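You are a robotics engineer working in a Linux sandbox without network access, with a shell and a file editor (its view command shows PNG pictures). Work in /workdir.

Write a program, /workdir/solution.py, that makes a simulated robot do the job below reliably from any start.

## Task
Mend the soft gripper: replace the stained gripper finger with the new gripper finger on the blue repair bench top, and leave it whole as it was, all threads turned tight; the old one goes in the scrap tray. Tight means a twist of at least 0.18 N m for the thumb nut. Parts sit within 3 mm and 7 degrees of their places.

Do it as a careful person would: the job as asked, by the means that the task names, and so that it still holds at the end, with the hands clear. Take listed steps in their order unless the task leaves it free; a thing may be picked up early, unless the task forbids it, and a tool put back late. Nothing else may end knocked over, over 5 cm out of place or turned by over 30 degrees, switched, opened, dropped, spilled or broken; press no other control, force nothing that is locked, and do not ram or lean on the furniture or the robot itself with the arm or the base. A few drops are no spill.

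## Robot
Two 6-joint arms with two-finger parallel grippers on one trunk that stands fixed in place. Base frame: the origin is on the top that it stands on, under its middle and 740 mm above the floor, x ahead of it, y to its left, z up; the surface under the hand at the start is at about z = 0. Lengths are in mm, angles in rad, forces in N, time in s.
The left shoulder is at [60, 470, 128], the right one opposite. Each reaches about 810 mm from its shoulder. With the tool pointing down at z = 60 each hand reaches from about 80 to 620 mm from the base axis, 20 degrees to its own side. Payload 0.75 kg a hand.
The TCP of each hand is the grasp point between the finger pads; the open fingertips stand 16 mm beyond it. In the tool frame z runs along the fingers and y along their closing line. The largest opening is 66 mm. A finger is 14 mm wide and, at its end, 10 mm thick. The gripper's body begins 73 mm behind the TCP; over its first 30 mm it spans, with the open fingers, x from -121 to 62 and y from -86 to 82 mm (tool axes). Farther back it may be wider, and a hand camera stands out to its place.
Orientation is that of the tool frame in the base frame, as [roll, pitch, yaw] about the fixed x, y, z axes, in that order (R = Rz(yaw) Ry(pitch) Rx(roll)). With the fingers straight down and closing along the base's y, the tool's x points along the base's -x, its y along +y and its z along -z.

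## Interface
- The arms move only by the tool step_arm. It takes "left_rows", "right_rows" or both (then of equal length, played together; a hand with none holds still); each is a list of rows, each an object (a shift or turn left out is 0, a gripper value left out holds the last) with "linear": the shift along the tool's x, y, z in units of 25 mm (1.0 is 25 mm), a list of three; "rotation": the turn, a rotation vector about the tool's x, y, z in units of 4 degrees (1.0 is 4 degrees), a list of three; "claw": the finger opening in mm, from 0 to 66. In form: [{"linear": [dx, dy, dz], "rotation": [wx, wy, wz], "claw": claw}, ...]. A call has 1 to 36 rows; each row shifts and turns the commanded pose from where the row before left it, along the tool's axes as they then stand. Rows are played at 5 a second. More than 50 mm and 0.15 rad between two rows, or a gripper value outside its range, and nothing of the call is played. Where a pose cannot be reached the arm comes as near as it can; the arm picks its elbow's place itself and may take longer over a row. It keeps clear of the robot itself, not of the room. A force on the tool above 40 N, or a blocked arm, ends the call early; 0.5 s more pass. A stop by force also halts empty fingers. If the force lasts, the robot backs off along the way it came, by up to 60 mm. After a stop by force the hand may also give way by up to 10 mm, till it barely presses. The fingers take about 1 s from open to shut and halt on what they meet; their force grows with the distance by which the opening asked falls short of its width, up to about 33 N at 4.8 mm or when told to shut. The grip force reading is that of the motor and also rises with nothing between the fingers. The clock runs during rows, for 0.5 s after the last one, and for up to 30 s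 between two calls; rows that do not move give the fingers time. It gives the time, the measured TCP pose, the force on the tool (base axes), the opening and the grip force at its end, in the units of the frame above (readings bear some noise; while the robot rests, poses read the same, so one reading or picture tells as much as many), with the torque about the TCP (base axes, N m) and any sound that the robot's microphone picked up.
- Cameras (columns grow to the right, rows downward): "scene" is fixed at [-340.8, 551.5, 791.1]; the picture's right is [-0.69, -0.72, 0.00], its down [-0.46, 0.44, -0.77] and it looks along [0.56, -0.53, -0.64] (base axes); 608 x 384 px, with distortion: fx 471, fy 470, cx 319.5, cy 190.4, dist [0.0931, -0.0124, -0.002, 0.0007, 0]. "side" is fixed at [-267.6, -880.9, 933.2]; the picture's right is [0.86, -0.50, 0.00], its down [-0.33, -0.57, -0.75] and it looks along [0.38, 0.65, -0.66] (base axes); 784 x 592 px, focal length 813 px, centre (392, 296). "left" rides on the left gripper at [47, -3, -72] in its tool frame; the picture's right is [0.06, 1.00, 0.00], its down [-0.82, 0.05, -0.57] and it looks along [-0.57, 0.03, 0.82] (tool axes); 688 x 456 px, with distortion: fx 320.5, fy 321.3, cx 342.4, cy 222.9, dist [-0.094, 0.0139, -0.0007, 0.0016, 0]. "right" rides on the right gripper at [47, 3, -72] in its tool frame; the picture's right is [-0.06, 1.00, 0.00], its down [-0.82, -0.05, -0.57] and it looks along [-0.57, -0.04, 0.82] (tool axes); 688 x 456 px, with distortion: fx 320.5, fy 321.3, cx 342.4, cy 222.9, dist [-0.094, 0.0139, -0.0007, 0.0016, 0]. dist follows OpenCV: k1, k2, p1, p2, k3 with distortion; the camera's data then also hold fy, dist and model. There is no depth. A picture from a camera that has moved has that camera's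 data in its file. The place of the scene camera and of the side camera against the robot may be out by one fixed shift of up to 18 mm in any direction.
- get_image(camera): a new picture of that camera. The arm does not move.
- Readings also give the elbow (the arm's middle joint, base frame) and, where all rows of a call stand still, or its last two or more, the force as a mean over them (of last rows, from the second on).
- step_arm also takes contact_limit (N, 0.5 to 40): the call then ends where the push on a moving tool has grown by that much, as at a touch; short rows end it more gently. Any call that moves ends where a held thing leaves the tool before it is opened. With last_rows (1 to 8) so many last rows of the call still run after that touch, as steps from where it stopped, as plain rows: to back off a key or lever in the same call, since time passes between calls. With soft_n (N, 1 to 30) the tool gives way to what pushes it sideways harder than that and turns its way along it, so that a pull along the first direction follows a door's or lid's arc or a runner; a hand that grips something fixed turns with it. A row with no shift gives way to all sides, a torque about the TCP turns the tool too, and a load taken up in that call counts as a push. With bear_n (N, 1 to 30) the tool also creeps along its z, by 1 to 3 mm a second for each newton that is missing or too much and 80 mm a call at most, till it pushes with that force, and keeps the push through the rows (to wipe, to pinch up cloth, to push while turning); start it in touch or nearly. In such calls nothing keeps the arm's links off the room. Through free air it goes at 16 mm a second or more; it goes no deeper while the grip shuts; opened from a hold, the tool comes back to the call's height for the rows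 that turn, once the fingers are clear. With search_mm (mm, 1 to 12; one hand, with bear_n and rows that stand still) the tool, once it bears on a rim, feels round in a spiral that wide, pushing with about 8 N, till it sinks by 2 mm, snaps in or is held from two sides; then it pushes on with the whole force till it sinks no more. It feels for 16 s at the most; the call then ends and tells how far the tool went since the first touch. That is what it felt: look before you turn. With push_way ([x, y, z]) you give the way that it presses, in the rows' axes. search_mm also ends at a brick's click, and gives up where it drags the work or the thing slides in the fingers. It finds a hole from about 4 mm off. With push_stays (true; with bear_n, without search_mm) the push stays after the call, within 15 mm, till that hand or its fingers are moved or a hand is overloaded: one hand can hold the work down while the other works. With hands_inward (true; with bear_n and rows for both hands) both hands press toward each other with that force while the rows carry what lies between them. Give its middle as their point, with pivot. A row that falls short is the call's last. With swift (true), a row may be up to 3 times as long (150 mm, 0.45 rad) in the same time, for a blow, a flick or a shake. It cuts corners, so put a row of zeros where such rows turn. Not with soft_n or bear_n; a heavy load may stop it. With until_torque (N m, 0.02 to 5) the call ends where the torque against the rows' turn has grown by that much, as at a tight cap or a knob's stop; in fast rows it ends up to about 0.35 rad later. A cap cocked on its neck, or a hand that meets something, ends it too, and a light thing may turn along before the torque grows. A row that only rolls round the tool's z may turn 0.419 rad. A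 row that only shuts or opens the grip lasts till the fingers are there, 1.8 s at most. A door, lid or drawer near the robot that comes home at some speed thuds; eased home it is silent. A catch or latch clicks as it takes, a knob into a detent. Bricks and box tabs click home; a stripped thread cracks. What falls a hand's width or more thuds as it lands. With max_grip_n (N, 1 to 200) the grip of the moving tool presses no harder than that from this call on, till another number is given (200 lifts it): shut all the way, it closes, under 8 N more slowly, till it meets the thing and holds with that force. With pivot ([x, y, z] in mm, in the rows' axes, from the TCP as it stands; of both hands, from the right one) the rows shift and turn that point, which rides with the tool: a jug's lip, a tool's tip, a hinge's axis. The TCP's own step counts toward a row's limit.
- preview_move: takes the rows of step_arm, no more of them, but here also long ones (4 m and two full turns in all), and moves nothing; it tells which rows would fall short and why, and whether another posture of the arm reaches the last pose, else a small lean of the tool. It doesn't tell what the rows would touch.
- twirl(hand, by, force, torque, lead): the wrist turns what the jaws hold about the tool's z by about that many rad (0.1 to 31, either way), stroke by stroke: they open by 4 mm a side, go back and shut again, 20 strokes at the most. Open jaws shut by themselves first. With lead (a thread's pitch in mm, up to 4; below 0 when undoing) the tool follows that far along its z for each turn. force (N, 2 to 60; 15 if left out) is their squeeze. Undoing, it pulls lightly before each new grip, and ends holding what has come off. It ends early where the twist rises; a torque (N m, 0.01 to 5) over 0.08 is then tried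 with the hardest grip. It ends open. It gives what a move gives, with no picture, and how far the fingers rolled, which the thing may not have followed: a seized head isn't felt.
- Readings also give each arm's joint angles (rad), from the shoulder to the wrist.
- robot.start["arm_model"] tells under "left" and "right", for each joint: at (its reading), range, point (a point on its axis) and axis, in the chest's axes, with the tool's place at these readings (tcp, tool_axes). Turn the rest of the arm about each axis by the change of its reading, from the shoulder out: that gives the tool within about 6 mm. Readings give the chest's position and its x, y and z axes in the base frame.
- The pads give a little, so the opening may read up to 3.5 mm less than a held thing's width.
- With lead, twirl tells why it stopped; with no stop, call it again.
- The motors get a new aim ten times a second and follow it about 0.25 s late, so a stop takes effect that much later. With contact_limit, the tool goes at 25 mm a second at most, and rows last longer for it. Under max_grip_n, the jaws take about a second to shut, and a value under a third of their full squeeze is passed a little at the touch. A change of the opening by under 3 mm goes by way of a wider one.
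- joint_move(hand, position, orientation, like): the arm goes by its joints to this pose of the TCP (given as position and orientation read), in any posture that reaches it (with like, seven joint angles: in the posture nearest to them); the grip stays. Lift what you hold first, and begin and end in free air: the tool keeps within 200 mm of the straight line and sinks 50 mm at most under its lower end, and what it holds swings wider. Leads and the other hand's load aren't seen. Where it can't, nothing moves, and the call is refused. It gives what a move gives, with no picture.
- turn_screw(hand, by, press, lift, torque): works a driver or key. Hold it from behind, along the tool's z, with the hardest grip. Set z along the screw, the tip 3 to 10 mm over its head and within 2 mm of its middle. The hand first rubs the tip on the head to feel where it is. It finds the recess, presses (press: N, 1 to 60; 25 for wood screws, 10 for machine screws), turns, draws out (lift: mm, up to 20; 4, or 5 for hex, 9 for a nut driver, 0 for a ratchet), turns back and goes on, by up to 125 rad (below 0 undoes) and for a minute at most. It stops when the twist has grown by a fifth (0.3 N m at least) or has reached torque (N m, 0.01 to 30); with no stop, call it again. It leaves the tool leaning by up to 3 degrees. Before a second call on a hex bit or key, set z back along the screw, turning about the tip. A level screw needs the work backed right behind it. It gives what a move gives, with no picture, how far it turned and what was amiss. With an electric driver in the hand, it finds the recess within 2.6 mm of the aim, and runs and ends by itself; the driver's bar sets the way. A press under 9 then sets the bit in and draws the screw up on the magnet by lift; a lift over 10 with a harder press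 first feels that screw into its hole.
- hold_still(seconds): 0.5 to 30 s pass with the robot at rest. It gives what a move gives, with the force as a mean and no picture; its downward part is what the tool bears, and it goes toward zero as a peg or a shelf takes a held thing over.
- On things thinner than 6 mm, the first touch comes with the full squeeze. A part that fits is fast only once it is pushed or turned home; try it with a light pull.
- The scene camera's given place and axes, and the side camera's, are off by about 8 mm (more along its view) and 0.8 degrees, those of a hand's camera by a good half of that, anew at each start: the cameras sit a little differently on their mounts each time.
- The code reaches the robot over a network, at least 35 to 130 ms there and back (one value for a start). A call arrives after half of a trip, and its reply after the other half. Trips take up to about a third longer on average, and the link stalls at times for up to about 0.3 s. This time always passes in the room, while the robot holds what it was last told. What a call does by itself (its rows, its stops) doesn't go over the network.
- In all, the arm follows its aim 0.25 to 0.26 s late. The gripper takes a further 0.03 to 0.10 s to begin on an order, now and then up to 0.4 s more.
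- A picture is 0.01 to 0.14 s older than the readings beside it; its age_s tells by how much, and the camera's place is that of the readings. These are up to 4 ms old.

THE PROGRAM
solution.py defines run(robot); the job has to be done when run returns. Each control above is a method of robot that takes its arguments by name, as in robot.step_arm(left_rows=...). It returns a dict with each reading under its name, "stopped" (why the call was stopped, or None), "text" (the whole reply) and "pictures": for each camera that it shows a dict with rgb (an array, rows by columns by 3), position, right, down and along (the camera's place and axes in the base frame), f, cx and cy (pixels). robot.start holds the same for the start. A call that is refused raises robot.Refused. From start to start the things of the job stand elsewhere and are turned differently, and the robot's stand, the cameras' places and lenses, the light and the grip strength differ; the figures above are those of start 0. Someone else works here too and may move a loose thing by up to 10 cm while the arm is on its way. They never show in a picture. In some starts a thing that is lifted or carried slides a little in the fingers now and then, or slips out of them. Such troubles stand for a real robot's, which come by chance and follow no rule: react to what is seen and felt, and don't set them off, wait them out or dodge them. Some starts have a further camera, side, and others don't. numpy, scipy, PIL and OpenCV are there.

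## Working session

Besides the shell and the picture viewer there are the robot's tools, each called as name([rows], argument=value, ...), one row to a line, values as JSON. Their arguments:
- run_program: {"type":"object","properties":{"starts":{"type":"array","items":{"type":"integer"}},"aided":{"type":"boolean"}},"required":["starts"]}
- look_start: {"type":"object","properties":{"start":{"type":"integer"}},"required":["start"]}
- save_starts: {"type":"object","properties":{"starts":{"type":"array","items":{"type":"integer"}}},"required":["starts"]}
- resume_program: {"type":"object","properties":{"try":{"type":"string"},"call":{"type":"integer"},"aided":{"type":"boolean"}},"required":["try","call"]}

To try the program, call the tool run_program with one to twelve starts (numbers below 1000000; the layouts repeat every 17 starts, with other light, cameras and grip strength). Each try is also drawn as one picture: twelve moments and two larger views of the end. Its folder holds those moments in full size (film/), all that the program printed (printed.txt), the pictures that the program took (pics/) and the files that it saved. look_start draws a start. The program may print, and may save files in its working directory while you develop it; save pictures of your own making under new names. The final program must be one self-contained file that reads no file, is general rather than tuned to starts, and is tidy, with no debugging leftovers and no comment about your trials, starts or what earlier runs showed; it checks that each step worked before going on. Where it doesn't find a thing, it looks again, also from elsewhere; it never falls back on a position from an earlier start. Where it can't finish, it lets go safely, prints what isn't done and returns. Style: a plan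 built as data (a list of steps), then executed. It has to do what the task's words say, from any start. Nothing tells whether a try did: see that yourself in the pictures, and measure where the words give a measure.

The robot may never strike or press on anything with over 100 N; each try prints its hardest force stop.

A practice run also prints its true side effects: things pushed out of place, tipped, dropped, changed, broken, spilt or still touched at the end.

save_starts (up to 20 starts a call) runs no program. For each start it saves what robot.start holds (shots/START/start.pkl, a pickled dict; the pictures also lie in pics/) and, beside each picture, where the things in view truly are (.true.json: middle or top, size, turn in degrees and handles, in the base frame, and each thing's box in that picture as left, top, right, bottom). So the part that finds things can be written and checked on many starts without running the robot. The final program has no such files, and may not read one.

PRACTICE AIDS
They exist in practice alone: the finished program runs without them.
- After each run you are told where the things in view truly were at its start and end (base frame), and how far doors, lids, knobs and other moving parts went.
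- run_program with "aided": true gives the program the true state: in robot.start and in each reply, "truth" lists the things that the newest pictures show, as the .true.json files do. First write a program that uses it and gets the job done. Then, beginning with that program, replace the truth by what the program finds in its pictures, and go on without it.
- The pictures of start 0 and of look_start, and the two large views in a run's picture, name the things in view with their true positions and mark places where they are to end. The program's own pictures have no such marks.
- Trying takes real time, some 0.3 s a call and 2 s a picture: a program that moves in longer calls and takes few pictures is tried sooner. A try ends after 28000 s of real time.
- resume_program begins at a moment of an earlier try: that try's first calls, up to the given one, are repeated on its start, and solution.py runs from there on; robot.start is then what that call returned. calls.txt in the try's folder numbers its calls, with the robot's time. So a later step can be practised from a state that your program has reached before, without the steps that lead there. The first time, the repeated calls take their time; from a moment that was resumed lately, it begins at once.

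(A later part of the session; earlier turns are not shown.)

```bash
cd /workdir && cat src/30_vision.py
```

```text
# ------------------------------------------------------------------------------------------------ vision

@dataclass
class Match:
    """A fitted shape: its pose in the camera's frame and the share of its visible edges that the picture bears out."""
    pose: Pose
    share: float
    count: int

    def good(self, share, count):
        return self.share >= share and self.count >= count

    @property
    def evidence(self):
        """How much more of the shape is borne out than chance would give."""
        return (self.share - 0.4) * np.sqrt(self.count)


class Picture:
    BINS = 8
    COLOURS = dict(green=(-9, -0.25, -9, -0.35), brass=(0.05, 0.65, -9, -0.8), brown=(0.12, 0.5, -1.0, -0.4),
                   red=(0.7, 9, -9, 9), blue=(-9, -0.15, 0.28, 9),
                   white=(-0.02, 0.25, -0.35, -0.06))  # bounds of log(red / green) and of log(blue / green)

    def __init__(self, data):
        self.rgb = np.asarray(data["rgb"], np.float32)
        self.size = np.array(self.rgb.shape[1::-1])
        axes = np.array([data["right"], data["down"], data["along"]], float).T
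        self.pose = Pose(Rotation.from_matrix(axes).as_matrix(), data["position"])
        self.focal = np.array([data["f"], data.get("fy", data["f"])])
        self.centre = np.array([data["cx"], data["cy"]]) - 0.5
        self.dist = np.array(data.get("dist", np.zeros(5)), float)
        self.tones = 16 * np.sqrt(self.rgb)
        self.edge_maps = {}

    def project(self, points):
        """Pixels of points in the camera's frame."""
        x, y = np.moveaxis(np.clip(points[..., :2] / np.maximum(points[..., 2:], 1), -2, 2), -1, 0)
        k1, k2, p1, p2, k3 = self.dist
        r = x * x + y * y
        gain = 1 + r * (k1 + r * (k2 + r * k3))
        bent = np.stack([x * gain + 2 * p1 * x * y + p2 * (r + 2 * x * x),
                         y * gain + p1 * (r + 2 * y * y) + 2 * p2 * x * y], -1)
        return bent * self.focal + self.centre

    def cast(self, pixels, camera, height):
        """Where the rays through these pixels meet a level plane, the camera standing at the given pose."""
        matrix = np.array([[self.focal[0], 0, self.centre[0]], [0, self.focal[1], self.centre[1]], [0, 0, 1]])
        flat = cv2.undistortPoints(np.array(pixels, float).reshape(-1, 1, 2), matrix, self.dist).reshape(-1, 2)
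        rays = np.c_[flat, np.ones(len(flat))] @ camera.R.T
        return camera.p + rays * ((height - camera.p[2]) / np.minimum(rays[:, 2:], -1e-3))

    def cover(self, shape, margin=3):
        """The mask of what the solids of a shape, given in the camera's frame, cover."""
        mask = np.zeros(self.rgb.shape[:2], np.uint8)
        for corners in shape.solids:
            pairs = ConvexHull(corners).simplices[:, [0, 1, 1, 2, 2, 0]].reshape(-1, 2)
            steps = np.linspace(0, 1, 8)[:, None, None]
            points = (corners[pairs[:, 0]] * steps + corners[pairs[:, 1]] * (1 - steps)).reshape(-1, 3)
            cv2.fillConvexPoly(mask, cv2.convexHull(np.round(self.project(points)).astype(np.int32)), 1)
        return cv2.dilate(mask, np.ones((2 * margin + 1,) * 2, np.uint8)) > 0

    def inside(self, pixels, mask=None):
        ok = ((pixels > 3) & (pixels < self.size - 4)).all(-1)
        if mask is not None:
            ok[ok] = ~mask[pixels[ok][:, 1].astype(int), pixels[ok][:, 0].astype(int)]
        return ok

    def coloured(self, colour):
        red, green, blue = np.log(cv2.GaussianBlur(self.rgb, (0, 0), 1.2) + 6).transpose(2, 0, 1)
        a, b, c, d = self.COLOURS[colour]
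        return (a < red - green) & (red - green < b) & (c < blue - green) & (blue - green < d)

    def patches(self, colour, mask):
        """The patches of a colour outside the mask: the outline of each, and whether white lies around it."""
        found = cv2.morphologyEx(np.uint8(self.coloured(colour) & ~mask), cv2.MORPH_OPEN, np.ones((2, 2)))
        found = cv2.morphologyEx(found, cv2.MORPH_CLOSE, np.ones((5, 5)))
        white = self.coloured("white") & (self.rgb[..., 1] > 60)
        for outline in cv2.findContours(found, cv2.RETR_EXTERNAL, cv2.CHAIN_APPROX_NONE)[0]:
            if cv2.contourArea(outline) > 60:
                rim = cv2.drawContours(np.zeros_like(found), [outline], 0, 1, 25) > found
                yield outline[:, 0], white[rim].mean() > 0.35

    def outline_poses(self, pixels, camera, corners, attitudes, highest):
        """Compares an outline with what a convex solid would show in each attitude, lying about on the bench or up
        to that much higher. Gives the misfit in pixels and the pose for the attitude that fits best."""
        angles = np.arange(24) * np.pi / 12
        ways = np.array([np.cos(angles), np.sin(angles)])
        centre = (pixels.min(0) + pixels.max(0)) / 2
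        turned = corners @ attitudes.transpose(0, 2, 1)
        heights = -turned[..., 2].min(1)
        middles = self.cast(np.tile(centre, (len(heights), 1)), camera, heights[:, None])
        seen = ((pixels - centre) @ ways).max(0) + 0.5
        shown = ((self.project(camera.inverse(turned + middles[:, None])) - centre) @ ways).max(1)
        unshifted = np.eye(24) - ways.T @ ways / 12
        sizes = (shown @ unshifted @ seen) / ((shown @ unshifted) ** 2).sum(1)
        sizes = np.clip(sizes, 1 / (1 + 8 / camera.p[2]), 1 / (1 - min((highest + 8) / camera.p[2], 0.7)))
        gaps = seen - sizes[:, None] * shown
        misfits = (gaps @ unshifted).std(1)
        k = misfits.argmin()
        height = camera.p[2] - (camera.p[2] - heights[k]) / sizes[k]
        return misfits[k], Pose(attitudes[k], self.cast(centre + ways @ gaps[k] / 12, camera, height)[0])

    def edge_map(self, blur):
        """For each direction, how near each pixel is to an edge that runs that way."""
        if not self.edge_maps:
            smooth = cv2.GaussianBlur(self.tones, (0, 0), 0.8)
            dx, dy = cv2.Sobel(smooth, -1, 1, 0) / 8, cv2.Sobel(smooth, -1, 0, 1) / 8
            strongest = (dx * dx + dy * dy).argmax(2)[..., None]
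            dx, dy = (np.take_along_axis(d, strongest, 2)[..., 0] for d in (dx, dy))
            on_edge = cv2.Canny((dx * 16).astype(np.int16), (dy * 16).astype(np.int16), 40, 70, L2gradient=True) > 0
            angle = np.arctan2(dy, dx)
            self.edge_maps[0] = np.array([
                cv2.distanceTransform(np.uint8(~(on_edge & (abs(np.cos(angle - k * np.pi / self.BINS)) > 0.94))),
                                      cv2.DIST_L2, 3) for k in range(self.BINS)])
        if blur not in self.edge_maps:
            nearness = np.exp(-0.5 * (self.edge_maps[0] / blur) ** 2)
            self.edge_maps[blur] = nearness - 0.5 * np.array([cv2.blur(m, (61, 61)) for m in nearness])
        return self.edge_maps[blur]

    def edge_offsets(self, pixels, normals, reach):
        """How far along each normal the most likely edge lies; not a number where there is none."""
        steps = np.arange(-reach - 1, reach + 1.01, 0.5)
        profile = 0
        for aside in (-1, 0, 1):
            spots = pixels[:, None] + steps[:, None] * normals[:, None] + aside * normals[:, None, ::-1] * [-1, 1]
            profile = profile + cv2.remap(self.tones, spots.astype(np.float32), None, cv2.INTER_CUBIC,
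                                          borderMode=cv2.BORDER_REPLICATE) / 3
        change = norm(profile[:, 2:] - profile[:, :-2])
        before, here, after, steps = change[:, :-2], change[:, 1:-1], change[:, 2:], steps[2:-2]
        worth = np.where((here > before) & (here >= after) & (here > 4),
                         np.sqrt(here) * np.exp(-(steps / reach) ** 2), 0)
        offsets = steps + 0.25 * (before - after) / np.minimum(before - 2 * here + after, -1e-6)
        return np.where(worth.max(1) > 0, offsets[np.arange(len(pixels)), worth.argmax(1)], np.nan)

    def fit(self, shape, guess, frame, spread, mask=None):
        """Finds a shape near a guessed pose. It may be off by turns (degrees) about and shifts along the axes of
        the frame, with the given standard deviations. Poses are in the camera's frame."""
        spread = np.array(spread, float)
        local = shape.at(frame.inverse @ guess)

        def placed(errors, points):
            errors = np.atleast_2d(errors) * spread
            R = frame.R @ turn(errors[:, :3])
            return points @ R.transpose(0, 2, 1) + frame(errors[:, 3:])[:, None]

        def pose_at(error):
            return frame @ Pose(turn(error[:3] * spread[:3]), error[3:] * spread[3:])

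        def visible(error):
            pose = pose_at(error)
            edges = local.edges[~local.hides(local.edges[:, :3], pose.inverse.p)]
            pixels = self.project(pose(edges[:, :3]))
            along = self.project(pose(edges[:, :3] + 0.1 * edges[:, 3:])) - pixels
            normals = along[:, ::-1] * [1, -1] / (norm(along)[:, None] + 1e-9)
            ok = self.inside(pixels, mask)
            return edges[ok, :3], normals[ok]

        def sensitivity(error, points):
            pixels = self.project(placed(np.vstack([error, error + 1e-3 * np.eye(6)]), points))
            return pixels[0], np.moveaxis(pixels[1:] - pixels[0], 0, -1) / 1e-3

        def search(points, normals):
            """An annealed random search; gives a few differing starts for the exact fit."""
            pixels, slopes = sensitivity(np.zeros(6), points)
            bins = np.round(np.arctan2(normals[:, 1], normals[:, 0]) * self.BINS / np.pi).astype(int) % self.BINS
            strength, ways = np.linalg.eigh(np.einsum("nij,nik->jk", slopes, slopes) / len(points))
            swarm = RANDOM.normal(size=(4000, 6)) * 1.2
            for blur in (6, 6, 4, 4, 3, 3, 2, 2, 1.5, 1.5):
                spots = np.clip(np.round(pixels + np.einsum("nij,sj->sni", slopes, swarm, optimize=True)),
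                                0, self.size - 1).astype(np.int32)
                score = self.edge_map(blur)[bins, spots[..., 1], spots[..., 0]].mean(1) - 0.002 * (swarm ** 2).sum(1)
                best = swarm[np.argsort(-score)[:60]]
                stride = np.minimum(0.5, 0.6 * blur / np.sqrt(np.maximum(strength, 1e-9)))
                jumps = RANDOM.normal(size=(1200, 6)) * RANDOM.uniform(0.3, 1.5, (1200, 1))
                swarm = np.vstack([best, np.repeat(best, 20, 0) + (jumps * stride) @ ways.T])
            return best[[0, 10, 30]]

        def refine(error):
            share, points = 0.0, []
            for reach in (4, 3, 3, 2.5, 2.5):
                points, normals = visible(error)
                if len(points) < 8:
                    return 0.0, 0, error
                pixels, slopes = sensitivity(error, points)
                offsets = np.nan_to_num(self.edge_offsets(pixels, normals, reach), nan=99)
                slopes, step = np.einsum("nij,ni->nj", slopes, normals), np.zeros(6)
                for _ in range(5):
                    weighted = slopes.T / (1 + ((offsets - slopes @ step) / (reach / 4)) ** 2) ** 2
                    step = np.linalg.solve(weighted @ slopes + np.eye(6), weighted @ offsets - error)
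                error = error + step
                share = np.exp(-0.5 * ((offsets - slopes @ step) / 0.7) ** 2).mean()
            return share, len(points), error

        points, normals = visible(np.zeros(6))
        if len(points) < 8:
            return Match(guess, 0.0, 0)
        some = RANDOM.permutation(len(points))[:200]
        fits = [refine(start) for start in (np.zeros(6), *search(points[some], normals[some]))]
        share, count, error = max(fits, key=lambda fit: fit[0] - 0.002 * fit[2] @ fit[2])
        return Match(pose_at(error) @ frame.inverse @ guess, share, count)
```

```bash
cd /workdir && cat src/40_hand.py src/50_things.py
```

```text
# ------------------------------------------------------------------------------------------------ hands

class Trouble(Exception):
    """A step did not work out."""


class OutOfReach(Trouble):
    """This hand cannot get at a thing; the other one may."""


class Hand:
    """One arm with its jaws and its camera. Poses are true ones: the readings, less the error seen in pictures."""
    OPEN = 66.0
    WRIST = 200.0  # how far the wrist lies behind the TCP
    TWIST = 160.0  # how far the wrist is rolled either way, in degrees
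    SAFE_HEIGHT = 130.0  # from here on, the hand and its load pass over everything on the bench
    PITCHES = (-52, 32)  # how far the hand can lean about its closing line before its body meets the bench
    PLAY = np.array([1.5, 9.0, 5.0, 1.5, 2.5, 1.5]) / 1000  # a low guess at half of each joint's dead band, in rad

    def __init__(self, robot, side):
        self.robot, self.side = robot, side
        self.model = robot.start["arm_model"][side]
        self.chest = Pose(np.array(robot.start["chest axes"]).T, robot.start["chest position"])
        self.shoulder = self.chest(self.model["point"][0])
        self.reply = robot.start
        self.command = self.reading
        self.rest_lag = np.zeros(6)
        self.error = Pose()  # by how much the wrist is truly turned and shifted against its reading
        self.nominal_mount = self.reading.inverse @ Picture(robot.start["pictures"][side]).pose
        self.mount = self.nominal_mount
        self.load = None
        self.came_from = self.pose

    def read(self, name):
        return np.array(self.reply[f"{self.side}_{name}"])

    @property
    def reading(self):
        return Pose(Rotation.from_euler("xyz", self.read("orientation")).as_matrix(), self.read("position"))

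    @property
    def pose(self):
        wrist = self.reading.backed(self.WRIST)
        return Pose(self.error.R @ wrist.R, wrist.p + self.error.p).backed(-self.WRIST)

    @property
    def camera(self):
        return self.pose @ self.mount

    @property
    def opening(self):
        return float(self.read("width"))

    def correct(self, true_pose):
        true, read = true_pose.backed(self.WRIST), self.reading.backed(self.WRIST)
        self.error = Pose(true.R @ read.R.T, true.p - read.p)

    def as_read(self, pose):
        wrist = pose.backed(self.WRIST)
        return Pose(self.error.R.T @ wrist.R, wrist.p - self.error.p).backed(-self.WRIST)

    def jacobian(self):
        link, axes, points = self.chest, [], []
        for angle, at, point, axis in zip(self.read("joint angles"), *(self.model[k] for k in ("at", "point", "axis"))):
            if any(axis):
                axes.append(link.R @ axis)
                points.append(link(point))
                link = link @ Pose().turned_about(point, np.array(axis) * np.degrees(angle - at))
        return np.vstack([np.cross(axes, self.reading.p - np.array(points)).T, np.transpose(axes)])

    def joint_steps(self, pose):
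        """The small joint turns that lead from the reading to this pose."""
        gap = np.r_[pose.p - self.reading.p, np.radians(turn_of(pose.R @ self.reading.R.T))]
        return np.linalg.solve(self.jacobian(), gap)

    def led(self, pose, lag):
        """The command that lies ahead of a pose by this lag in the joints."""
        gap = self.jacobian() @ lag
        return Pose(turn(np.degrees(gap[3:])) @ pose.R, pose.p + gap[:3])

    def bearing(self, point):
        return heading(point - self.shoulder)

    def twist(self, pose):
        """How far the wrist is rolled at this pose."""
        return wrapped(pose.yaw - 180 - self.bearing(pose.p))

    def twisted(self, point, twist):
        """The downward pose at a point with the wrist rolled so far."""
        return downward(point, self.bearing(np.array(point)) + twist)

    def way(self, start, goal, stride=40.0, stride_degrees=7.5):
        """Poses that ease over from a start to a goal, rolling the way that the wrist allows."""
        roll = self.twist(goal) - self.twist(start) + self.bearing(goal.p) - self.bearing(start.p)
        lean = turn_of(turn([0, 0, -roll]) @ goal.R @ start.R.T)
        count = max(norm(goal.p - start.p) / stride, (abs(roll) + norm(lean)) / stride_degrees)
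        t = np.linspace(0, 1, 1 + (int(np.ceil(count * 1.5)) if count > 1 else 1))
        return [Pose(turn([0, 0, roll * s]) @ turn(lean * s) @ start.R, start.p + s * (goal.p - start.p))
                for s in t * t * (3 - 2 * t)]

    @staticmethod
    def rows(poses):
        steps = [before.inverse @ pose for before, pose in zip(poses, poses[1:])]
        return [{"linear": (step.p / 25).tolist(), "rotation": (turn_of(step.R) / 4).tolist()} for step in steps]

    def reaches(self, goal):
        """Asks whether the arm could come down to this pose along the tool's axis, and go straight up again."""
        poses, hover = [self.command], goal.backed(65)
        for station in (hover.at_height(self.SAFE_HEIGHT + 10), hover, goal.raised(-6),
                        goal.at_height(self.SAFE_HEIGHT + 10)):
            poses += self.way(poses[-1], self.as_read(station), 120, 40)[1:]
        return "fall short" not in self.robot.preview_move(**{self.side + "_rows": self.rows(poses)})["text"]

    def play(self, rows, **options):
        """Plays rows; tells whether they ran to their end."""
        for first in range(0, len(rows), 36):
            self.came_from = self.pose
            self.reply = self.robot.step_arm(**{self.side + "_rows": rows[first:first + 36]}, **options)
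            if self.reply["stopped"] or "out of reach" in self.reply["text"]:
                self.settle()
                return False
        return True

    def settle(self):
        """Sets the command to where the hand has got to, so that the arm neither pushes nor pulls."""
        for self.command in (self.led(self.reading, self.rest_lag), self.reading):
            with suppress(self.robot.Refused):
                self.reply = self.robot.joint_move(
                    hand=self.side, position=self.command.p.tolist(), like=self.read("joint angles").tolist(),
                    orientation=Rotation.from_matrix(self.command.R).as_euler("xyz").tolist())
                return

    def shift(self, goal, stride=40.0, **options):
        """One move that allows for the joints' friction, and learns from how they followed."""
        before, goal = self.reading, self.as_read(goal)
        steps = self.joint_steps(goal)
        command = self.led(goal, self.rest_lag + self.PLAY * np.clip(steps / 0.002, -1, 1))
        rows = self.rows(self.way(self.command, command, stride)) + [{}]
        self.command = command
        if not self.play(rows, **options):
            return False
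        moved, lag = -self.joint_steps(before), self.joint_steps(command)
        self.rest_lag = np.where(abs(moved) > 0.003, lag - np.sign(moved) * self.PLAY,
                                 np.clip(self.rest_lag, lag - self.PLAY, lag + self.PLAY))
        stuck = (abs(steps) > 0.002) & (abs(moved) < np.minimum(0.003, 0.3 * abs(steps)))
        self.rest_lag += stuck * np.sign(steps) * self.PLAY / 2
        return True

    def is_at(self, goal, sideways, upward, degrees=2.0):
        gap, twist = goal.p - self.pose.p, norm(turn_of(goal.R @ self.pose.R.T))
        return norm(gap[:2]) <= sideways and abs(gap[2]) <= upward and twist <= degrees

    def go(self, goal, sideways=15.0, upward=15.0, stride=40.0, degrees=2.0):
        """Moves through free air, and corrects what the soft joints leave over."""
        for _ in range(4):
            if self.is_at(goal, sideways, upward, degrees):
                return
            arrived = self.shift(goal, stride, contact_limit=22) if stride <= 8 else self.shift(goal, stride)
            if not arrived or self.read("force")[2] > 12:
                raise Trouble(f"the {self.side} hand was stopped on its way")
            stride = min(stride, 8)
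        if not self.is_at(goal, sideways + 10, upward + 10, degrees + 3):
            raise Trouble(f"the {self.side} hand does not get to {np.round(goal.p)}")

    def rise(self, height=SAFE_HEIGHT, slack=15.0):
        if self.pose.p[2] < height - slack:
            self.go(self.pose.at_height(height), upward=slack, stride=20, degrees=4)

    def stand_straight(self):
        """Rises, and ends any lean, which may keep the arm from rising."""
        with suppress(Trouble):
            self.rise()
        self.go(self.twisted(self.pose.p, self.twist(self.pose)), degrees=4)
        self.rise()

    def travel(self, goal):
        """Goes up, across and down again."""
        if not self.is_at(goal, 15, np.inf, 4):
            self.rise()
            self.go(goal.at_height(max(goal.p[2], self.SAFE_HEIGHT)), degrees=4)
        self.go(goal, stride=25, degrees=4)

    def lower(self, goal, beyond=0.0):
        """Goes straight down to the goal, aiming a little beyond it if told; tells whether a touch stopped it."""
        lag = self.rest_lag
        for _ in range(3):
            touched = not self.shift(goal.raised(-beyond), 6, contact_limit=12)
            if touched or self.pose.p[2] < goal.p[2] + 1.5:
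                break
        if beyond and self.rest_lag is not lag:
            self.rest_lag = lag
            self.settle()
        return touched

    def bear(self, force, rows, **options):
        """Plays rows while pushing straight down with that force, or pulling up if it is below zero."""
        way = self.reading.R.T @ [0, 0, -np.sign(force)]
        if self.play(rows, bear_n=abs(force), push_way=way.tolist(), **options):
            self.settle()

    def roll(self, degrees, lead=0.0, stride=22.0, **options):
        """Rolls the wrist, clockwise seen from above, following a thread of that lead."""
        count, sink = int(abs(degrees) // stride) + 1, lead * degrees / 360
        self.command = self.command @ Pose(turn([0, 0, degrees]), [0, 0, sink])
        row = {"rotation": [0, 0, degrees / count / 4], "linear": [0, 0, sink / count / 25]}
        return self.play([row] * count + [{}], **options)

    def torque(self):
        """The twist that the wrist exerts, clockwise seen from above, as a mean of several readings."""
        readings = [self.read("torque")[2]]
        for _ in range(3):
            self.play([{}])
            readings.append(self.read("torque")[2])
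        return np.mean(readings)

    def set_jaws(self, opening, grip=200):
        self.play([{"claw": min(opening, self.OPEN)}, {}], max_grip_n=grip)

    def grips(self, thing):
        return 10 < self.opening < thing.width + 3 and self.read("grip_force") > 4

    def look(self):
        return Picture(self.robot.get_image(camera=self.side)["pictures"][self.side])

    def jaws_mask(self, picture, margin=3):
        return picture.cover(jaws_shape(self.opening).at(self.mount.inverse), margin)

    def own_mask(self, picture):
        """What the jaws and their load hide."""
        load = self.load.shape.at(self.mount.inverse @ self.load.hold) if self.load else Shape()
        return self.jaws_mask(picture) | picture.cover(load, 6)

    def calibrate(self, picture):
        """Finds how the camera sits on the hand, from the open jaws in its picture."""
        jaws, nominal = Shape([jaws_shape(self.OPEN).edges]), self.nominal_mount.inverse
        for shift in [(0, 0, 0), *product((-9, 9), repeat=3)]:
            guess = nominal.moved(shift)
            match = picture.fit(jaws, guess, Pose(guess.R), [0.35] * 3 + [4] * 3)
            if match.good(0.68, 100):
                self.mount = match.pose.inverse
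                return True
        return False


# ------------------------------------------------------------------------------------------------ things

UP, DOWN, LEFT, RIGHT = (0, 0, 1), (0, 0, -1), (0, 1, 0), (0, -1, 0)
GRIP_HEIGHT = 20.0  # of the TCP above the underside of what it holds


def attitudes(rolls, pitches, step):
    """Groups of rotation matrices: for each roll, every pitch and heading."""
    return [Rotation.from_euler("xyz", list(product([roll], pitches, range(0, 360, step))), degrees=True).as_matrix()
            for roll in rolls]


@dataclass(eq=False)
class Thing:
    name: str
    shape: Shape
    colour: str
    width: float
    middle: tuple  # in its own frame, as are the next two
    grips: tuple  # points that the jaws can close on; the first is the one to work with
    ups: tuple  # the sides that may be up when it is put down
    attitudes: list  # how it may come to lie
    seat: float = 0.0  # the height of its underside on the soft gripper
    is_round: bool = False
    is_threaded: bool = False
    place: Pose = None  # where it is known to be
    lost_at: np.ndarray = None  # where to look first if its place is not known
    hold: Pose = None  # how it sits in the tool frame while it is held
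    hold_is_seen: bool = False
    was_dragged: bool = False

    @property
    def grasp(self):
        """The tool's pose in the thing's frame for working with it."""
        return downward([*self.grips[0][:2], GRIP_HEIGHT])

    @property
    def is_well_held(self):
        offset = self.hold(self.grasp.p)
        return (self.hold_is_seen and (abs(offset) < [3.5 if self.is_round else 8, 3.5, 5]).all()
                and slope(-self.hold.R[:, 2]) < (4 if self.is_threaded else 8))

    def found_at(self, pose):
        """Notes its place. The tray, and a round thing that stands almost level, are taken to stand level."""
        lean = slope(pose.R[:, 2])
        if not self.grips:
            pose = level([*pose.p[:2], 0], pose.yaw)
        if self.is_round and lean > 90 and DOWN in self.ups:
            pose, lean = pose @ Pose().turned_about(self.middle, [180, 0, 0]), 180 - lean
        if self.is_round and not 10 < lean < 170:
            pose = Pose(turn([180 * (lean > 90), 0, 0]), pose(self.middle)) @ Pose(p=np.negative(self.middle))
        self.place = pose

    def guesses(self, picture, camera, pixels, highest):
        """The poses in which it would show an outline most like this one, on the bench or up to that much higher."""
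        corners = self.shape.corners - self.middle
        fits = [picture.outline_poses(pixels, camera, corners, group, height)
                for group in self.attitudes for height in sorted({0, highest})]
        fits = fits[:1] + sorted(fits[1:], key=lambda fit: fit[0])[:7]
        size = np.ptp(pixels, axis=0).max()
        return [pose @ Pose(p=np.negative(self.middle)) for misfit, pose in fits if misfit < 0.2 * size]

    def shape_from(self, eye):
        """Its shape with the lines along which its round sides turn away from an eye, given in its own frame."""
        limbs, distance = [], norm(eye[:2])
        for corners in self.shape.solids if self.is_round else ():
            radius, low, high = norm(corners[0, :2]), corners[0, 2], corners[-1, 2]
            for side in (-1, 1) if distance > 2 * radius else ():
                x, y, _ = turn([0, 0, heading(eye) + side * np.degrees(np.arccos(radius / distance))])[:, 0] * radius
                limbs.append(line((x, y, low), (x, y, high), 1.5 * norm(eye) / distance))
        return self.shape + Shape(limbs)

    def slid(self):
        """Ways that it may sit after sliding between the jaws."""
        return [self.hold.turned_about(self.hold(self.grips[0]), [0, pitch, 0]).moved([0, 0, depth])
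                for pitch, depth in ((0, 0), (0, 8), *product((-15, 15, -35, 35, -55, 55, -80, 80), [5]))]

    def grasps(self, yaw):
        """Tool poses for taking it where it lies, each with a cost and the width between the jaws. A round thing
        that stands level leaves the heading free; the given one is then preferred."""
        R, body = self.place.R, self.place(self.shape.edges[:, :3])
        is_free = self.is_round and abs(R[2, 2]) > 0.95
        frame = turn([0, 0, yaw if is_free else heading(R[:, 2 if self.is_round else 0])])
        if not self.is_round and slope(R[:, 2]) < 8:
            frame = R
        is_up = min(slope(R @ up) for up in self.ups) < 15
        pitches = [0] if is_up or not self.is_round else [0, 16, -30, *Hand.PITCHES]
        for (rank, grip), turned, pitch in product(enumerate(self.grips), range(-180, 180, 15 if is_free else 180),
                                                   pitches):
            point, tilt = self.place(grip), np.radians(pitch)
            depth = (point[2] - body[:, 2].min() - 4 - 7 * abs(np.sin(tilt))) / np.cos(tilt)
            tool = (Pose(frame, point) @ downward([0, 0, 0], turned) @ Pose(turn([0, pitch, 0]))
                    @ Pose(p=[5 * np.sin(tilt), 0, min(depth, 12) - 16]))
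            x, y, _ = tool.inverse(body).T
            low, high = y[abs(x) < 12].min(), y[abs(x) < 12].max()
            left_over = self.levelling(tool.inverse @ self.place)[1]
            cost = 40 * rank + abs(turned) / 10 + abs(pitch) / 5 + max(left_over, 15)
            for aside, short in product((0, -5, 5) if self.is_round else [0], (0, 5)):
                yield cost + 6 * abs(aside) + 8 * short, tool @ Pose(p=[aside, (low + high) / 2, -short]), high - low

    def levelling(self, hold):
        """The hand's lean that brings the thing nearest to standing right, and the tilt that it is left with."""
        options = []
        for up in self.ups:
            way = -hold.R @ up
            pitch, roll = -np.degrees(np.arctan2(way[0], way[2])), 75 if slope(way) > 135 else 52
            leans = [turn([0, angle, 0]) for angle in (np.clip(pitch, *Hand.PITCHES), *Hand.PITCHES)]
            leans += [turn([angle, 0, 0]) for angle in (-roll, roll) if not self.is_round and slope(way) > 50]
            options += [(lean, slope(lean @ way)) for lean in leans]
        return min(options, key=lambda option: option[1] + norm(turn_of(option[0])) / 5)


def things_for(side):
    """The things of the job, for a stained finger on that side (+1 or -1) of the soft gripper."""
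    finger = dict(shape=FINGER_SHAPE if side < 0 else FINGER_SHAPE.at(MIRROR), width=32, middle=(-43.5, -side, 10),
                  grips=[(x, -side * y, 10) for x, y in ((4, 0), (-32, 2.5), (-52, 5), (-72, 7.5))], seat=30,
                  attitudes=attitudes((0, 180), [0], 4) + attitudes(range(0, 360, 30), (-25, -12, 0, 12, 25), 6))
    return dict(
        nut=Thing("thumb nut", NUT_SHAPE, "brass", 26, (0, 0, 8), [(0, 0, 11)], [UP],
                  attitudes((0, 180, 90, 48, 25, 70, 115, 135, 155), [0], 10), 64, is_round=True, is_threaded=True),
        collar=Thing("collar", COLLAR_SHAPE, "blue", 28, (0, 0, 7), [(0, 0, 7)], [UP, DOWN],
                     attitudes((0, 90, 18, 36, 54, 72), [0], 10), 50, is_round=True),
        old=Thing("stained finger", colour="brown", ups=[UP, DOWN, LEFT, RIGHT], **finger),
        new=Thing("new finger", colour="green", ups=[UP], **finger),
        tray=Thing("scrap tray", TRAY_SHAPE, "red", 130, (0, 0, 15), [], [UP], attitudes([0], [0], 3)))
```

```bash
cd /workdir && sed -n 1,330p src/60_job.py
```

```text
# ------------------------------------------------------------------------------------------------ the job

VIEW_HEIGHT = 220.0
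REST = dict(left=(190, 310, VIEW_HEIGHT), right=(250, -290, VIEW_HEIGHT))
SURVEY = dict(left=[(110, 230), (260, 220), (30, 280), (200, 60), (90, 70), (340, 90), (220, 380)],
              right=[(130, -250), (280, -200), (200, -40), (30, -230), (90, -70), (340, -60), (280, -360)])
SET_ASIDE = dict(left=(-40, 10, -90), right=(90, 155, 25, -40))  # how far ahead of the studs things are put down
TIGHT = 0.18  # N m


class Job:
    def __init__(self, robot):
        self.robot = robot
        self.hands = {side: Hand(robot, side) for side in ("left", "right")}
        self.base = None  # the pose of the soft gripper
        self.side = -1  # of the stained finger
        self.things = things_for(self.side)
        self.stack = ["old", "collar", "nut"]  # what is on the stud
        self.blocked = []  # tool poses that the hand did not get down to
        self.spare_turn = iter([3] * 10 + [2])  # what the other nut may be turned in all, in degrees

    # ---- knowing where things are

    @property
    def stud(self):
        return self.base @ Pose(p=[0, self.side * STUD_OFFSET, 0])

    def key_of(self, thing):
        return next(key for key in self.things if self.things[key] is thing)

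    def is_fitted(self, thing):
        return self.key_of(thing) in self.stack

    def fitted_parts(self):
        """The parts on the soft gripper, each with its pose in the soft gripper's frame."""
        seats = {key: Pose(p=[0, self.side * STUD_OFFSET, thing.seat]) for key, thing in self.things.items()}
        return ([(self.things[key], seats[key]) for key in self.stack]
                + [(self.things[key], MIRROR @ seats[key]) for key in ("new", "collar", "nut")])

    def gripper_shape(self):
        return sum((thing.shape.at(seat) for thing, seat in self.fitted_parts()), BASE_SHAPE)

    def others(self, thing):
        """All parts but this one, each with its pose."""
        return ([(part, self.base @ seat) for part, seat in self.fitted_parts()]
                + [(part, part.place) for part in self.things.values() if part.place and part is not thing])

    def obstacles(self, thing):
        return sum((part.shape.at(place) for part, place in self.others(thing)), BASE_SHAPE.at(self.base))

    def correct_pose(self, hand, picture):
        """Corrects the hand's pose by the soft gripper in its picture; tells whether that was seen."""
        eye, matches = hand.camera.inverse, []
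        for spread in ([0.7] * 3 + [2.5] * 3, [3, 3, 4, 9, 9, 9], [3, 3, 4, 14, 14, 9]):
            matches.append(picture.fit(self.gripper_shape(), eye @ self.base, eye @ level(hand.pose.p), spread,
                                       hand.own_mask(picture)))
            if matches[-1].good(0.64, 70):
                break
        match = max(matches, key=lambda match: match.evidence)
        if match.good(0.54, 70):
            hand.correct(self.base @ match.pose.inverse @ hand.mount.inverse)
        return match.good(0.54, 70)

    def sight(self, hand):
        picture = hand.look()
        if not self.correct_pose(hand, picture):
            raise Trouble("the soft gripper is not seen")
        return picture

    def locate(self, hand, picture, thing, guesses, spread, least=0.5, obstacles=None):
        """The pose near one of the guesses, and outside the obstacles, in which the picture shows a thing best."""
        spread = np.array(spread, float) * [1, 1, not thing.is_round, 1, 1, 1]
        mask = hand.jaws_mask(picture, 1) if thing is hand.load else hand.own_mask(picture)
        eye, coloured, matches = hand.camera.inverse, picture.coloured(thing.colour), []
        for guess in guesses:
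            match = picture.fit(thing.shape_from(guess.inverse(hand.camera.p)), eye @ guess,
                                eye @ Pose(guess.R, guess(thing.middle)), spread, mask)
            covered = picture.cover(thing.shape.at(match.pose), 0) & ~mask
            if (match.good(least, 24) and covered.any() and coloured[covered].mean() > 0.25
                    and not (obstacles and obstacles.clearance(hand.camera(match.pose(thing.middle))) < -4)):
                matches.append(match)
        return hand.camera @ max(matches, key=lambda match: match.evidence).pose if matches else None

    def patches(self, hand, picture, thing):
        """The largest patches of a thing's colour that are neither other parts nor printed on the leaflet: the
        outline of each, about where it lies, and whether that is at the soft gripper."""
        alike = ("brass", "brown") if thing.colour == "brown" else (thing.colour,)
        twins = sum((part.shape.at(place) for part, place in self.others(thing) if part.colour in alike), Shape())
        mask = hand.own_mask(picture) | picture.cover(twins.at(hand.camera.inverse), 5)
        found, gripper = [], self.gripper_shape().at(self.base)
        for pixels, on_white in picture.patches(thing.colour, mask):
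            spot = picture.cast(pixels, hand.camera, 15).mean(0)
            at_gripper = gripper.clearance(np.linspace(spot, hand.camera.p, 20)[:8]) < 35
            if (at_gripper or not on_white) and norm(spot - hand.shoulder) < 700 and spot[0] > -120:
                found.append((pixels, spot, at_gripper))
        return sorted(found, key=lambda patch: -len(patch[0]))[:3]

    def recognise(self, hand, picture, thing, least=0.62):
        """Looks for a loose thing in a picture, in any attitude; notes its place and tells whether it was seen."""
        patches = self.patches(hand, picture, thing)
        if any(at_gripper for _, _, at_gripper in patches):
            sighted = self.correct_pose(hand, picture)
            patches = [patch for patch in self.patches(hand, picture, thing) if sighted or not patch[2]]
        guesses = [thing.place] if thing.place else []
        for pixels, _, at_gripper in patches:
            guesses += thing.guesses(picture, hand.camera, pixels, 75 * at_gripper)
        if any(at_gripper for _, _, at_gripper in patches):
            guesses.append(self.stud.raised(thing.seat + 3))
        twins = [place(part.middle) for part, place in self.others(thing) if part.colour == thing.colour]
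        guesses = [guess for guess in guesses if all(norm(guess(thing.middle) - twin) > 18 for twin in twins)]
        place = self.locate(hand, picture, thing, guesses, [3, 3, 4, 6, 6, 5], least, self.obstacles(thing))
        if place:
            thing.found_at(place)
        return bool(place)

    def view(self, hand, spot, turned=False):
        """Takes a picture of a spot on the bench, looking ahead or else away from the shoulder."""
        facing = level([*spot[:2], VIEW_HEIGHT], hand.bearing(np.r_[spot[:2], 0]) if turned else 0)
        x, y, z = facing([-60, 0, 0])
        hand.rise()
        with suppress(Trouble):
            hand.travel(downward([np.clip(x, 70 if abs(y) < 150 else -40, 310), y, z], facing.yaw))
        return hand.look()

    def find(self, hand, thing):
        """Looks for a loose thing: where it was, where its colour shows, then all over the hand's side."""
        first = thing.place(thing.middle) if thing.place else thing.lost_at
        views = [(first, turned) for turned in (False, True) if first is not None]
        views += [(spot, turned) for turned in (False, True) for spot in SURVEY[hand.side]]
        followed = []
        while views:
            aim, turned = views.pop(0)
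            picture = self.view(hand, aim, turned)
            if self.recognise(hand, picture, thing):
                spot = thing.place(thing.middle)
                if norm(spot[:2] - aim[:2]) > 40:
                    self.recognise(hand, self.view(hand, spot, turned), thing)
                return
            for _, spot, _ in reversed(self.patches(hand, picture, thing)):
                if len(followed) < 6 and all(norm(spot - other) > 40 for other in followed):
                    followed.append(spot)
                    views[:0] = [(spot, False), (spot, True)]
        raise OutOfReach(f"the {hand.side} hand does not find the {thing.name}")

    def recognise_gripper(self, hand, picture):
        """Fits the soft gripper to each pair of brass nuts; the stained finger tells its side."""
        mask = hand.own_mask(picture)
        nuts = [picture.cast(pixels, hand.camera, 76).mean(0) for pixels, _ in picture.patches("brass", mask)]
        eye = hand.camera.inverse
        for a, b in permutations(nuts, 2):
            if abs(norm(a - b) - 2 * STUD_OFFSET) < 15:
                guess = level([*(a + b)[:2] / 2, 0], heading(a - b) - 90)
                match = picture.fit(self.gripper_shape(), eye @ guess, eye @ guess.raised(76), [3, 3, 3, 4, 4, 8], mask)
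                if match.good(0.62, 200):
                    green = [picture.coloured("green")[picture.cover(FINGER_SHAPE.at(
                        match.pose @ Pose(p=[0, side * STUD_OFFSET, 30])), 0)].sum() for side in (-1, 1)]
                    self.side = -1 if green[0] < green[1] else 1
                    self.things = things_for(self.side)
                    return match.pose
        return None

    def see_on_stud(self, hand, stud, thing):
        """Looks at a stud from above; gives the thing's pose in the stud's frame, or None."""
        picture = self.sight(hand)
        place = self.locate(hand, picture, thing, [stud.raised(thing.seat + 2)], [0.7, 0.7, 3, 1, 1, 4])
        return stud.inverse @ place if place else None

    # ---- taking, carrying and putting down

    def check_hold(self, hand, picture=None):
        """Makes sure that the load is still held and, from a picture, how."""
        thing = hand.load
        if not hand.grips(thing):
            raise Trouble(f"the {thing.name} has slipped out")
        if picture:
            slid = [hand.pose @ hold for hold in thing.slid()]
            place = (self.locate(hand, picture, thing, [hand.pose @ thing.hold], [1.5, 1.5, 1, 2, 2, 2], 0.66)
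                     or self.locate(hand, picture, thing, slid, [5, 6, 4, 4, 4, 4]))
            thing.hold_is_seen = bool(place)
            if place:
                thing.hold = hand.pose.inverse @ place

    @contextmanager
    def trying(self, tool):
        """Keeps a tool pose in mind as blocked unless what is done there succeeds."""
        self.blocked.append(tool)
        yield
        self.blocked.pop()

    def choose(self, hand, options):
        """The cheapest option (a cost, a tool pose and more) that the arm reaches. Poses cost extra if they were
        blocked before, or if the gripper's body comes near the leaflet behind the soft gripper."""
        def cost(option):
            tool = option[1]
            x, y, _ = self.base.inverse(tool([-121, 0, -73]))
            blocked = sum(norm(tool.p - pose.p) < 8 and norm(turn_of(tool.R @ pose.R.T)) < 20 for pose in self.blocked)
            return option[0] + 60 * blocked + (y > -100) * max(0, x - 170) / 2

        options = [option for option in options if abs(hand.twist(option[1])) <= hand.TWIST]
        for option in sorted(options, key=cost)[:40]:
            if hand.reaches(option[1]):
                return option[1:]
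        raise OutOfReach(f"the {hand.side} arm does not reach there")

    def working_yaw(self, hand, thing, point):
        """The hand's heading for fitting a thing: the nut is to be screwed on with one long roll."""
        return hand.bearing(point) + hand.TWIST - 2 if thing.is_threaded else self.base.yaw

    def choose_grasp(self, hand, thing, loyalty=0.0):
        """A tool pose for taking a loose thing, the jaws' opening, and how much room they have there. Loyalty is
        the cost of each degree that the hand would have to turn."""
        obstacles, options = self.obstacles(thing), []
        for cost, tool, width in thing.grasps(self.working_yaw(hand, thing, thing.place(thing.middle))):
            cost += loyalty * norm(turn_of(tool.R @ hand.pose.R.T))
            for spare in (20, 12, 7):
                room = obstacles.clearance(tool(hand_hull(width + spare)))
                options.append((cost + 200 / spare + 40 * max(0, 3 - room), tool, width + spare, room))
                if room > 3:
                    break
        return self.choose(hand, options)

    def hover_over_loose(self, hand, thing):
        """Brings the open jaws over a loose thing and looks again from close by; gives the pose to grasp it at."""
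        tool, opening, room = self.choose_grasp(hand, thing)
        for _ in range(4):
            with self.trying(tool):
                hand.set_jaws(opening)
                hand.travel(tool.backed(55))
                if not self.recognise(hand, hand.look(), thing, 0.46):
                    raise Trouble(f"the {thing.name} is not seen from close by")
            tool, opening, room = self.choose_grasp(hand, thing, 0.6)
            if room < 0 and not thing.was_dragged:
                self.drag_clear(hand, thing)
                raise Trouble(f"the jaws had no room round the {thing.name}")
            if hand.is_at(tool.backed(55), 20, 20, 18):
                thing.was_dragged = False
                if abs(opening - hand.opening) > 1.5:
                    hand.set_jaws(opening)
                return tool
        raise Trouble(f"it is not clear how the {thing.name} lies")

    def drag_clear(self, hand, thing):
        """Presses the shut jaws on a thing and draws it toward more room."""
        obstacles, hull, body = self.obstacles(thing), hand_hull(0), thing.place(thing.shape.edges[:, :3])
        options = []
        for grip, way, yaw in product(thing.grips, range(0, 360, 30), range(0, 360, 90)):
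            point, pull = thing.place(grip), self.base.R @ turn([0, 0, way]) @ [28, 0, 0]
            near = body[(norm((body - point)[:, :2]) < 16) & (body[:, 2] > point[2])]
            tool = downward([*point[:2], near[:, 2].max() + 16], self.base.yaw + yaw)
            rooms = [obstacles.clearance(np.vstack([near, tool(hull)]) + share * pull) for share in (0, 0.3, 0.6, 1)]
            options.append((10 * max(0, 1 - min(rooms)) - obstacles.clearance(point + pull), tool, pull))
        tool, pull = self.choose(hand, options)
        thing.was_dragged = True
        hand.travel(tool.raised(45))
        hand.set_jaws(0, 5)
        hand.go(tool.raised(10), 1.5, 4, 8)
        hand.lower(tool, 3)
        hand.bear(5, [{}] * 3 + [{"linear": (hand.pose.R.T @ pull / 14 / 25).tolist()}] * 14)

    def hover_over_fitted(self, hand, thing):
        """Brings the open jaws over the uppermost thing on the stud; gives the pose to grasp it at."""
        tool = self.stud.raised(thing.seat) @ thing.grasp
        hand.set_jaws(thing.width + 20)
        hand.travel(tool.raised(55))
        seen = self.see_on_stud(hand, self.stud, thing)
        self.stack.pop()
        thing.place = self.stud.raised(thing.seat)
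        if not seen:
            raise Trouble(f"the {thing.name} is not seen on the stud")
        return tool

    def take(self, hand, thing):
        """Picks a thing up from wherever it is, unless the hand has it already."""
        if hand.load is thing:
            return
        if not self.is_fitted(thing):
            self.find(hand, thing)
            if thing.is_threaded and norm(thing.place.p - self.stud.raised(thing.seat + 4).p) < 9:
                self.stack.append("nut")
                thing.place = None
        if self.is_fitted(thing) and thing.is_threaded:
            return self.unscrew(hand, thing)
        tool = self.hover_over_fitted(hand, thing) if self.is_fitted(thing) else self.hover_over_loose(hand, thing)
        with self.trying(tool):
            hand.go(tool.backed(32), 3, 8, 8)
            hand.go(tool.backed(17), 1.5, 4, 8)
            touched = hand.lower(tool)
            if not hand.is_at(tool, 4, 4, 4):
                raise Trouble(f"the jaws do not get round the {thing.name}")
            if touched or hand.read("force")[2] > 7:
                hand.go(hand.pose.raised(3), 2, 1.5, 8)
            hand.set_jaws(0)
            if not hand.grips(thing):
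                raise Trouble(f"the jaws missed the {thing.name}")
        self.lift(hand, thing, Pose(tool.R, hand.pose.p).inverse @ thing.place)

    def take_well(self, hand, thing):
        """Takes a thing for fitting it. If it lies or sits awkwardly, it is stood in a clear place and taken anew."""
        for _ in range(5):
            self.take(hand, thing)
            if thing.is_well_held:
                return
            self.put_aside(hand)
        raise Trouble(f"the {thing.name} does not get well into the hand")

    def lift(self, hand, thing, hold):
        x, _, z = hold(thing.grips[0])
        hand.load, thing.place = thing, None
        thing.hold = hold.moved([x, 0, z] - hold(thing.grips[0]) if thing.is_round else 0)
        hand.rise(self.passing_height(hand, [hand.pose]), 6)
        self.check_hold(hand, hand.look())

    def bulk(self, hand):
        """Points on the hand and its load, in the tool frame."""
        return np.vstack([hand_hull(hand.opening + 20), hand.load.hold(hand.load.shape.edges[:, :3])])

    def passing_height(self, hand, poses):
        """The lowest height of the TCP at which hand and load are well clear of everything in all these poses."""
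        bulk = self.bulk(hand)
        return 20 + self.obstacles(hand.load).lift_over(np.vstack([pose.at_height(0)(bulk) for pose in poses]), 15)

    def carry(self, hand, goal):
        """Takes the load to a goal, no higher than the things on the way call for. A finger is turned beside the
        soft gripper, where its tip has room."""
        legs = [goal]
        if not hand.load.is_round and not hand.is_at(goal, 80, np.inf, 20):
            beside = self.base([0, np.sign(hand.shoulder[1]) * 220, 0])
            legs = [hand.twisted(beside, hand.twist(hand.pose)), Pose(goal.R, beside), goal]
```

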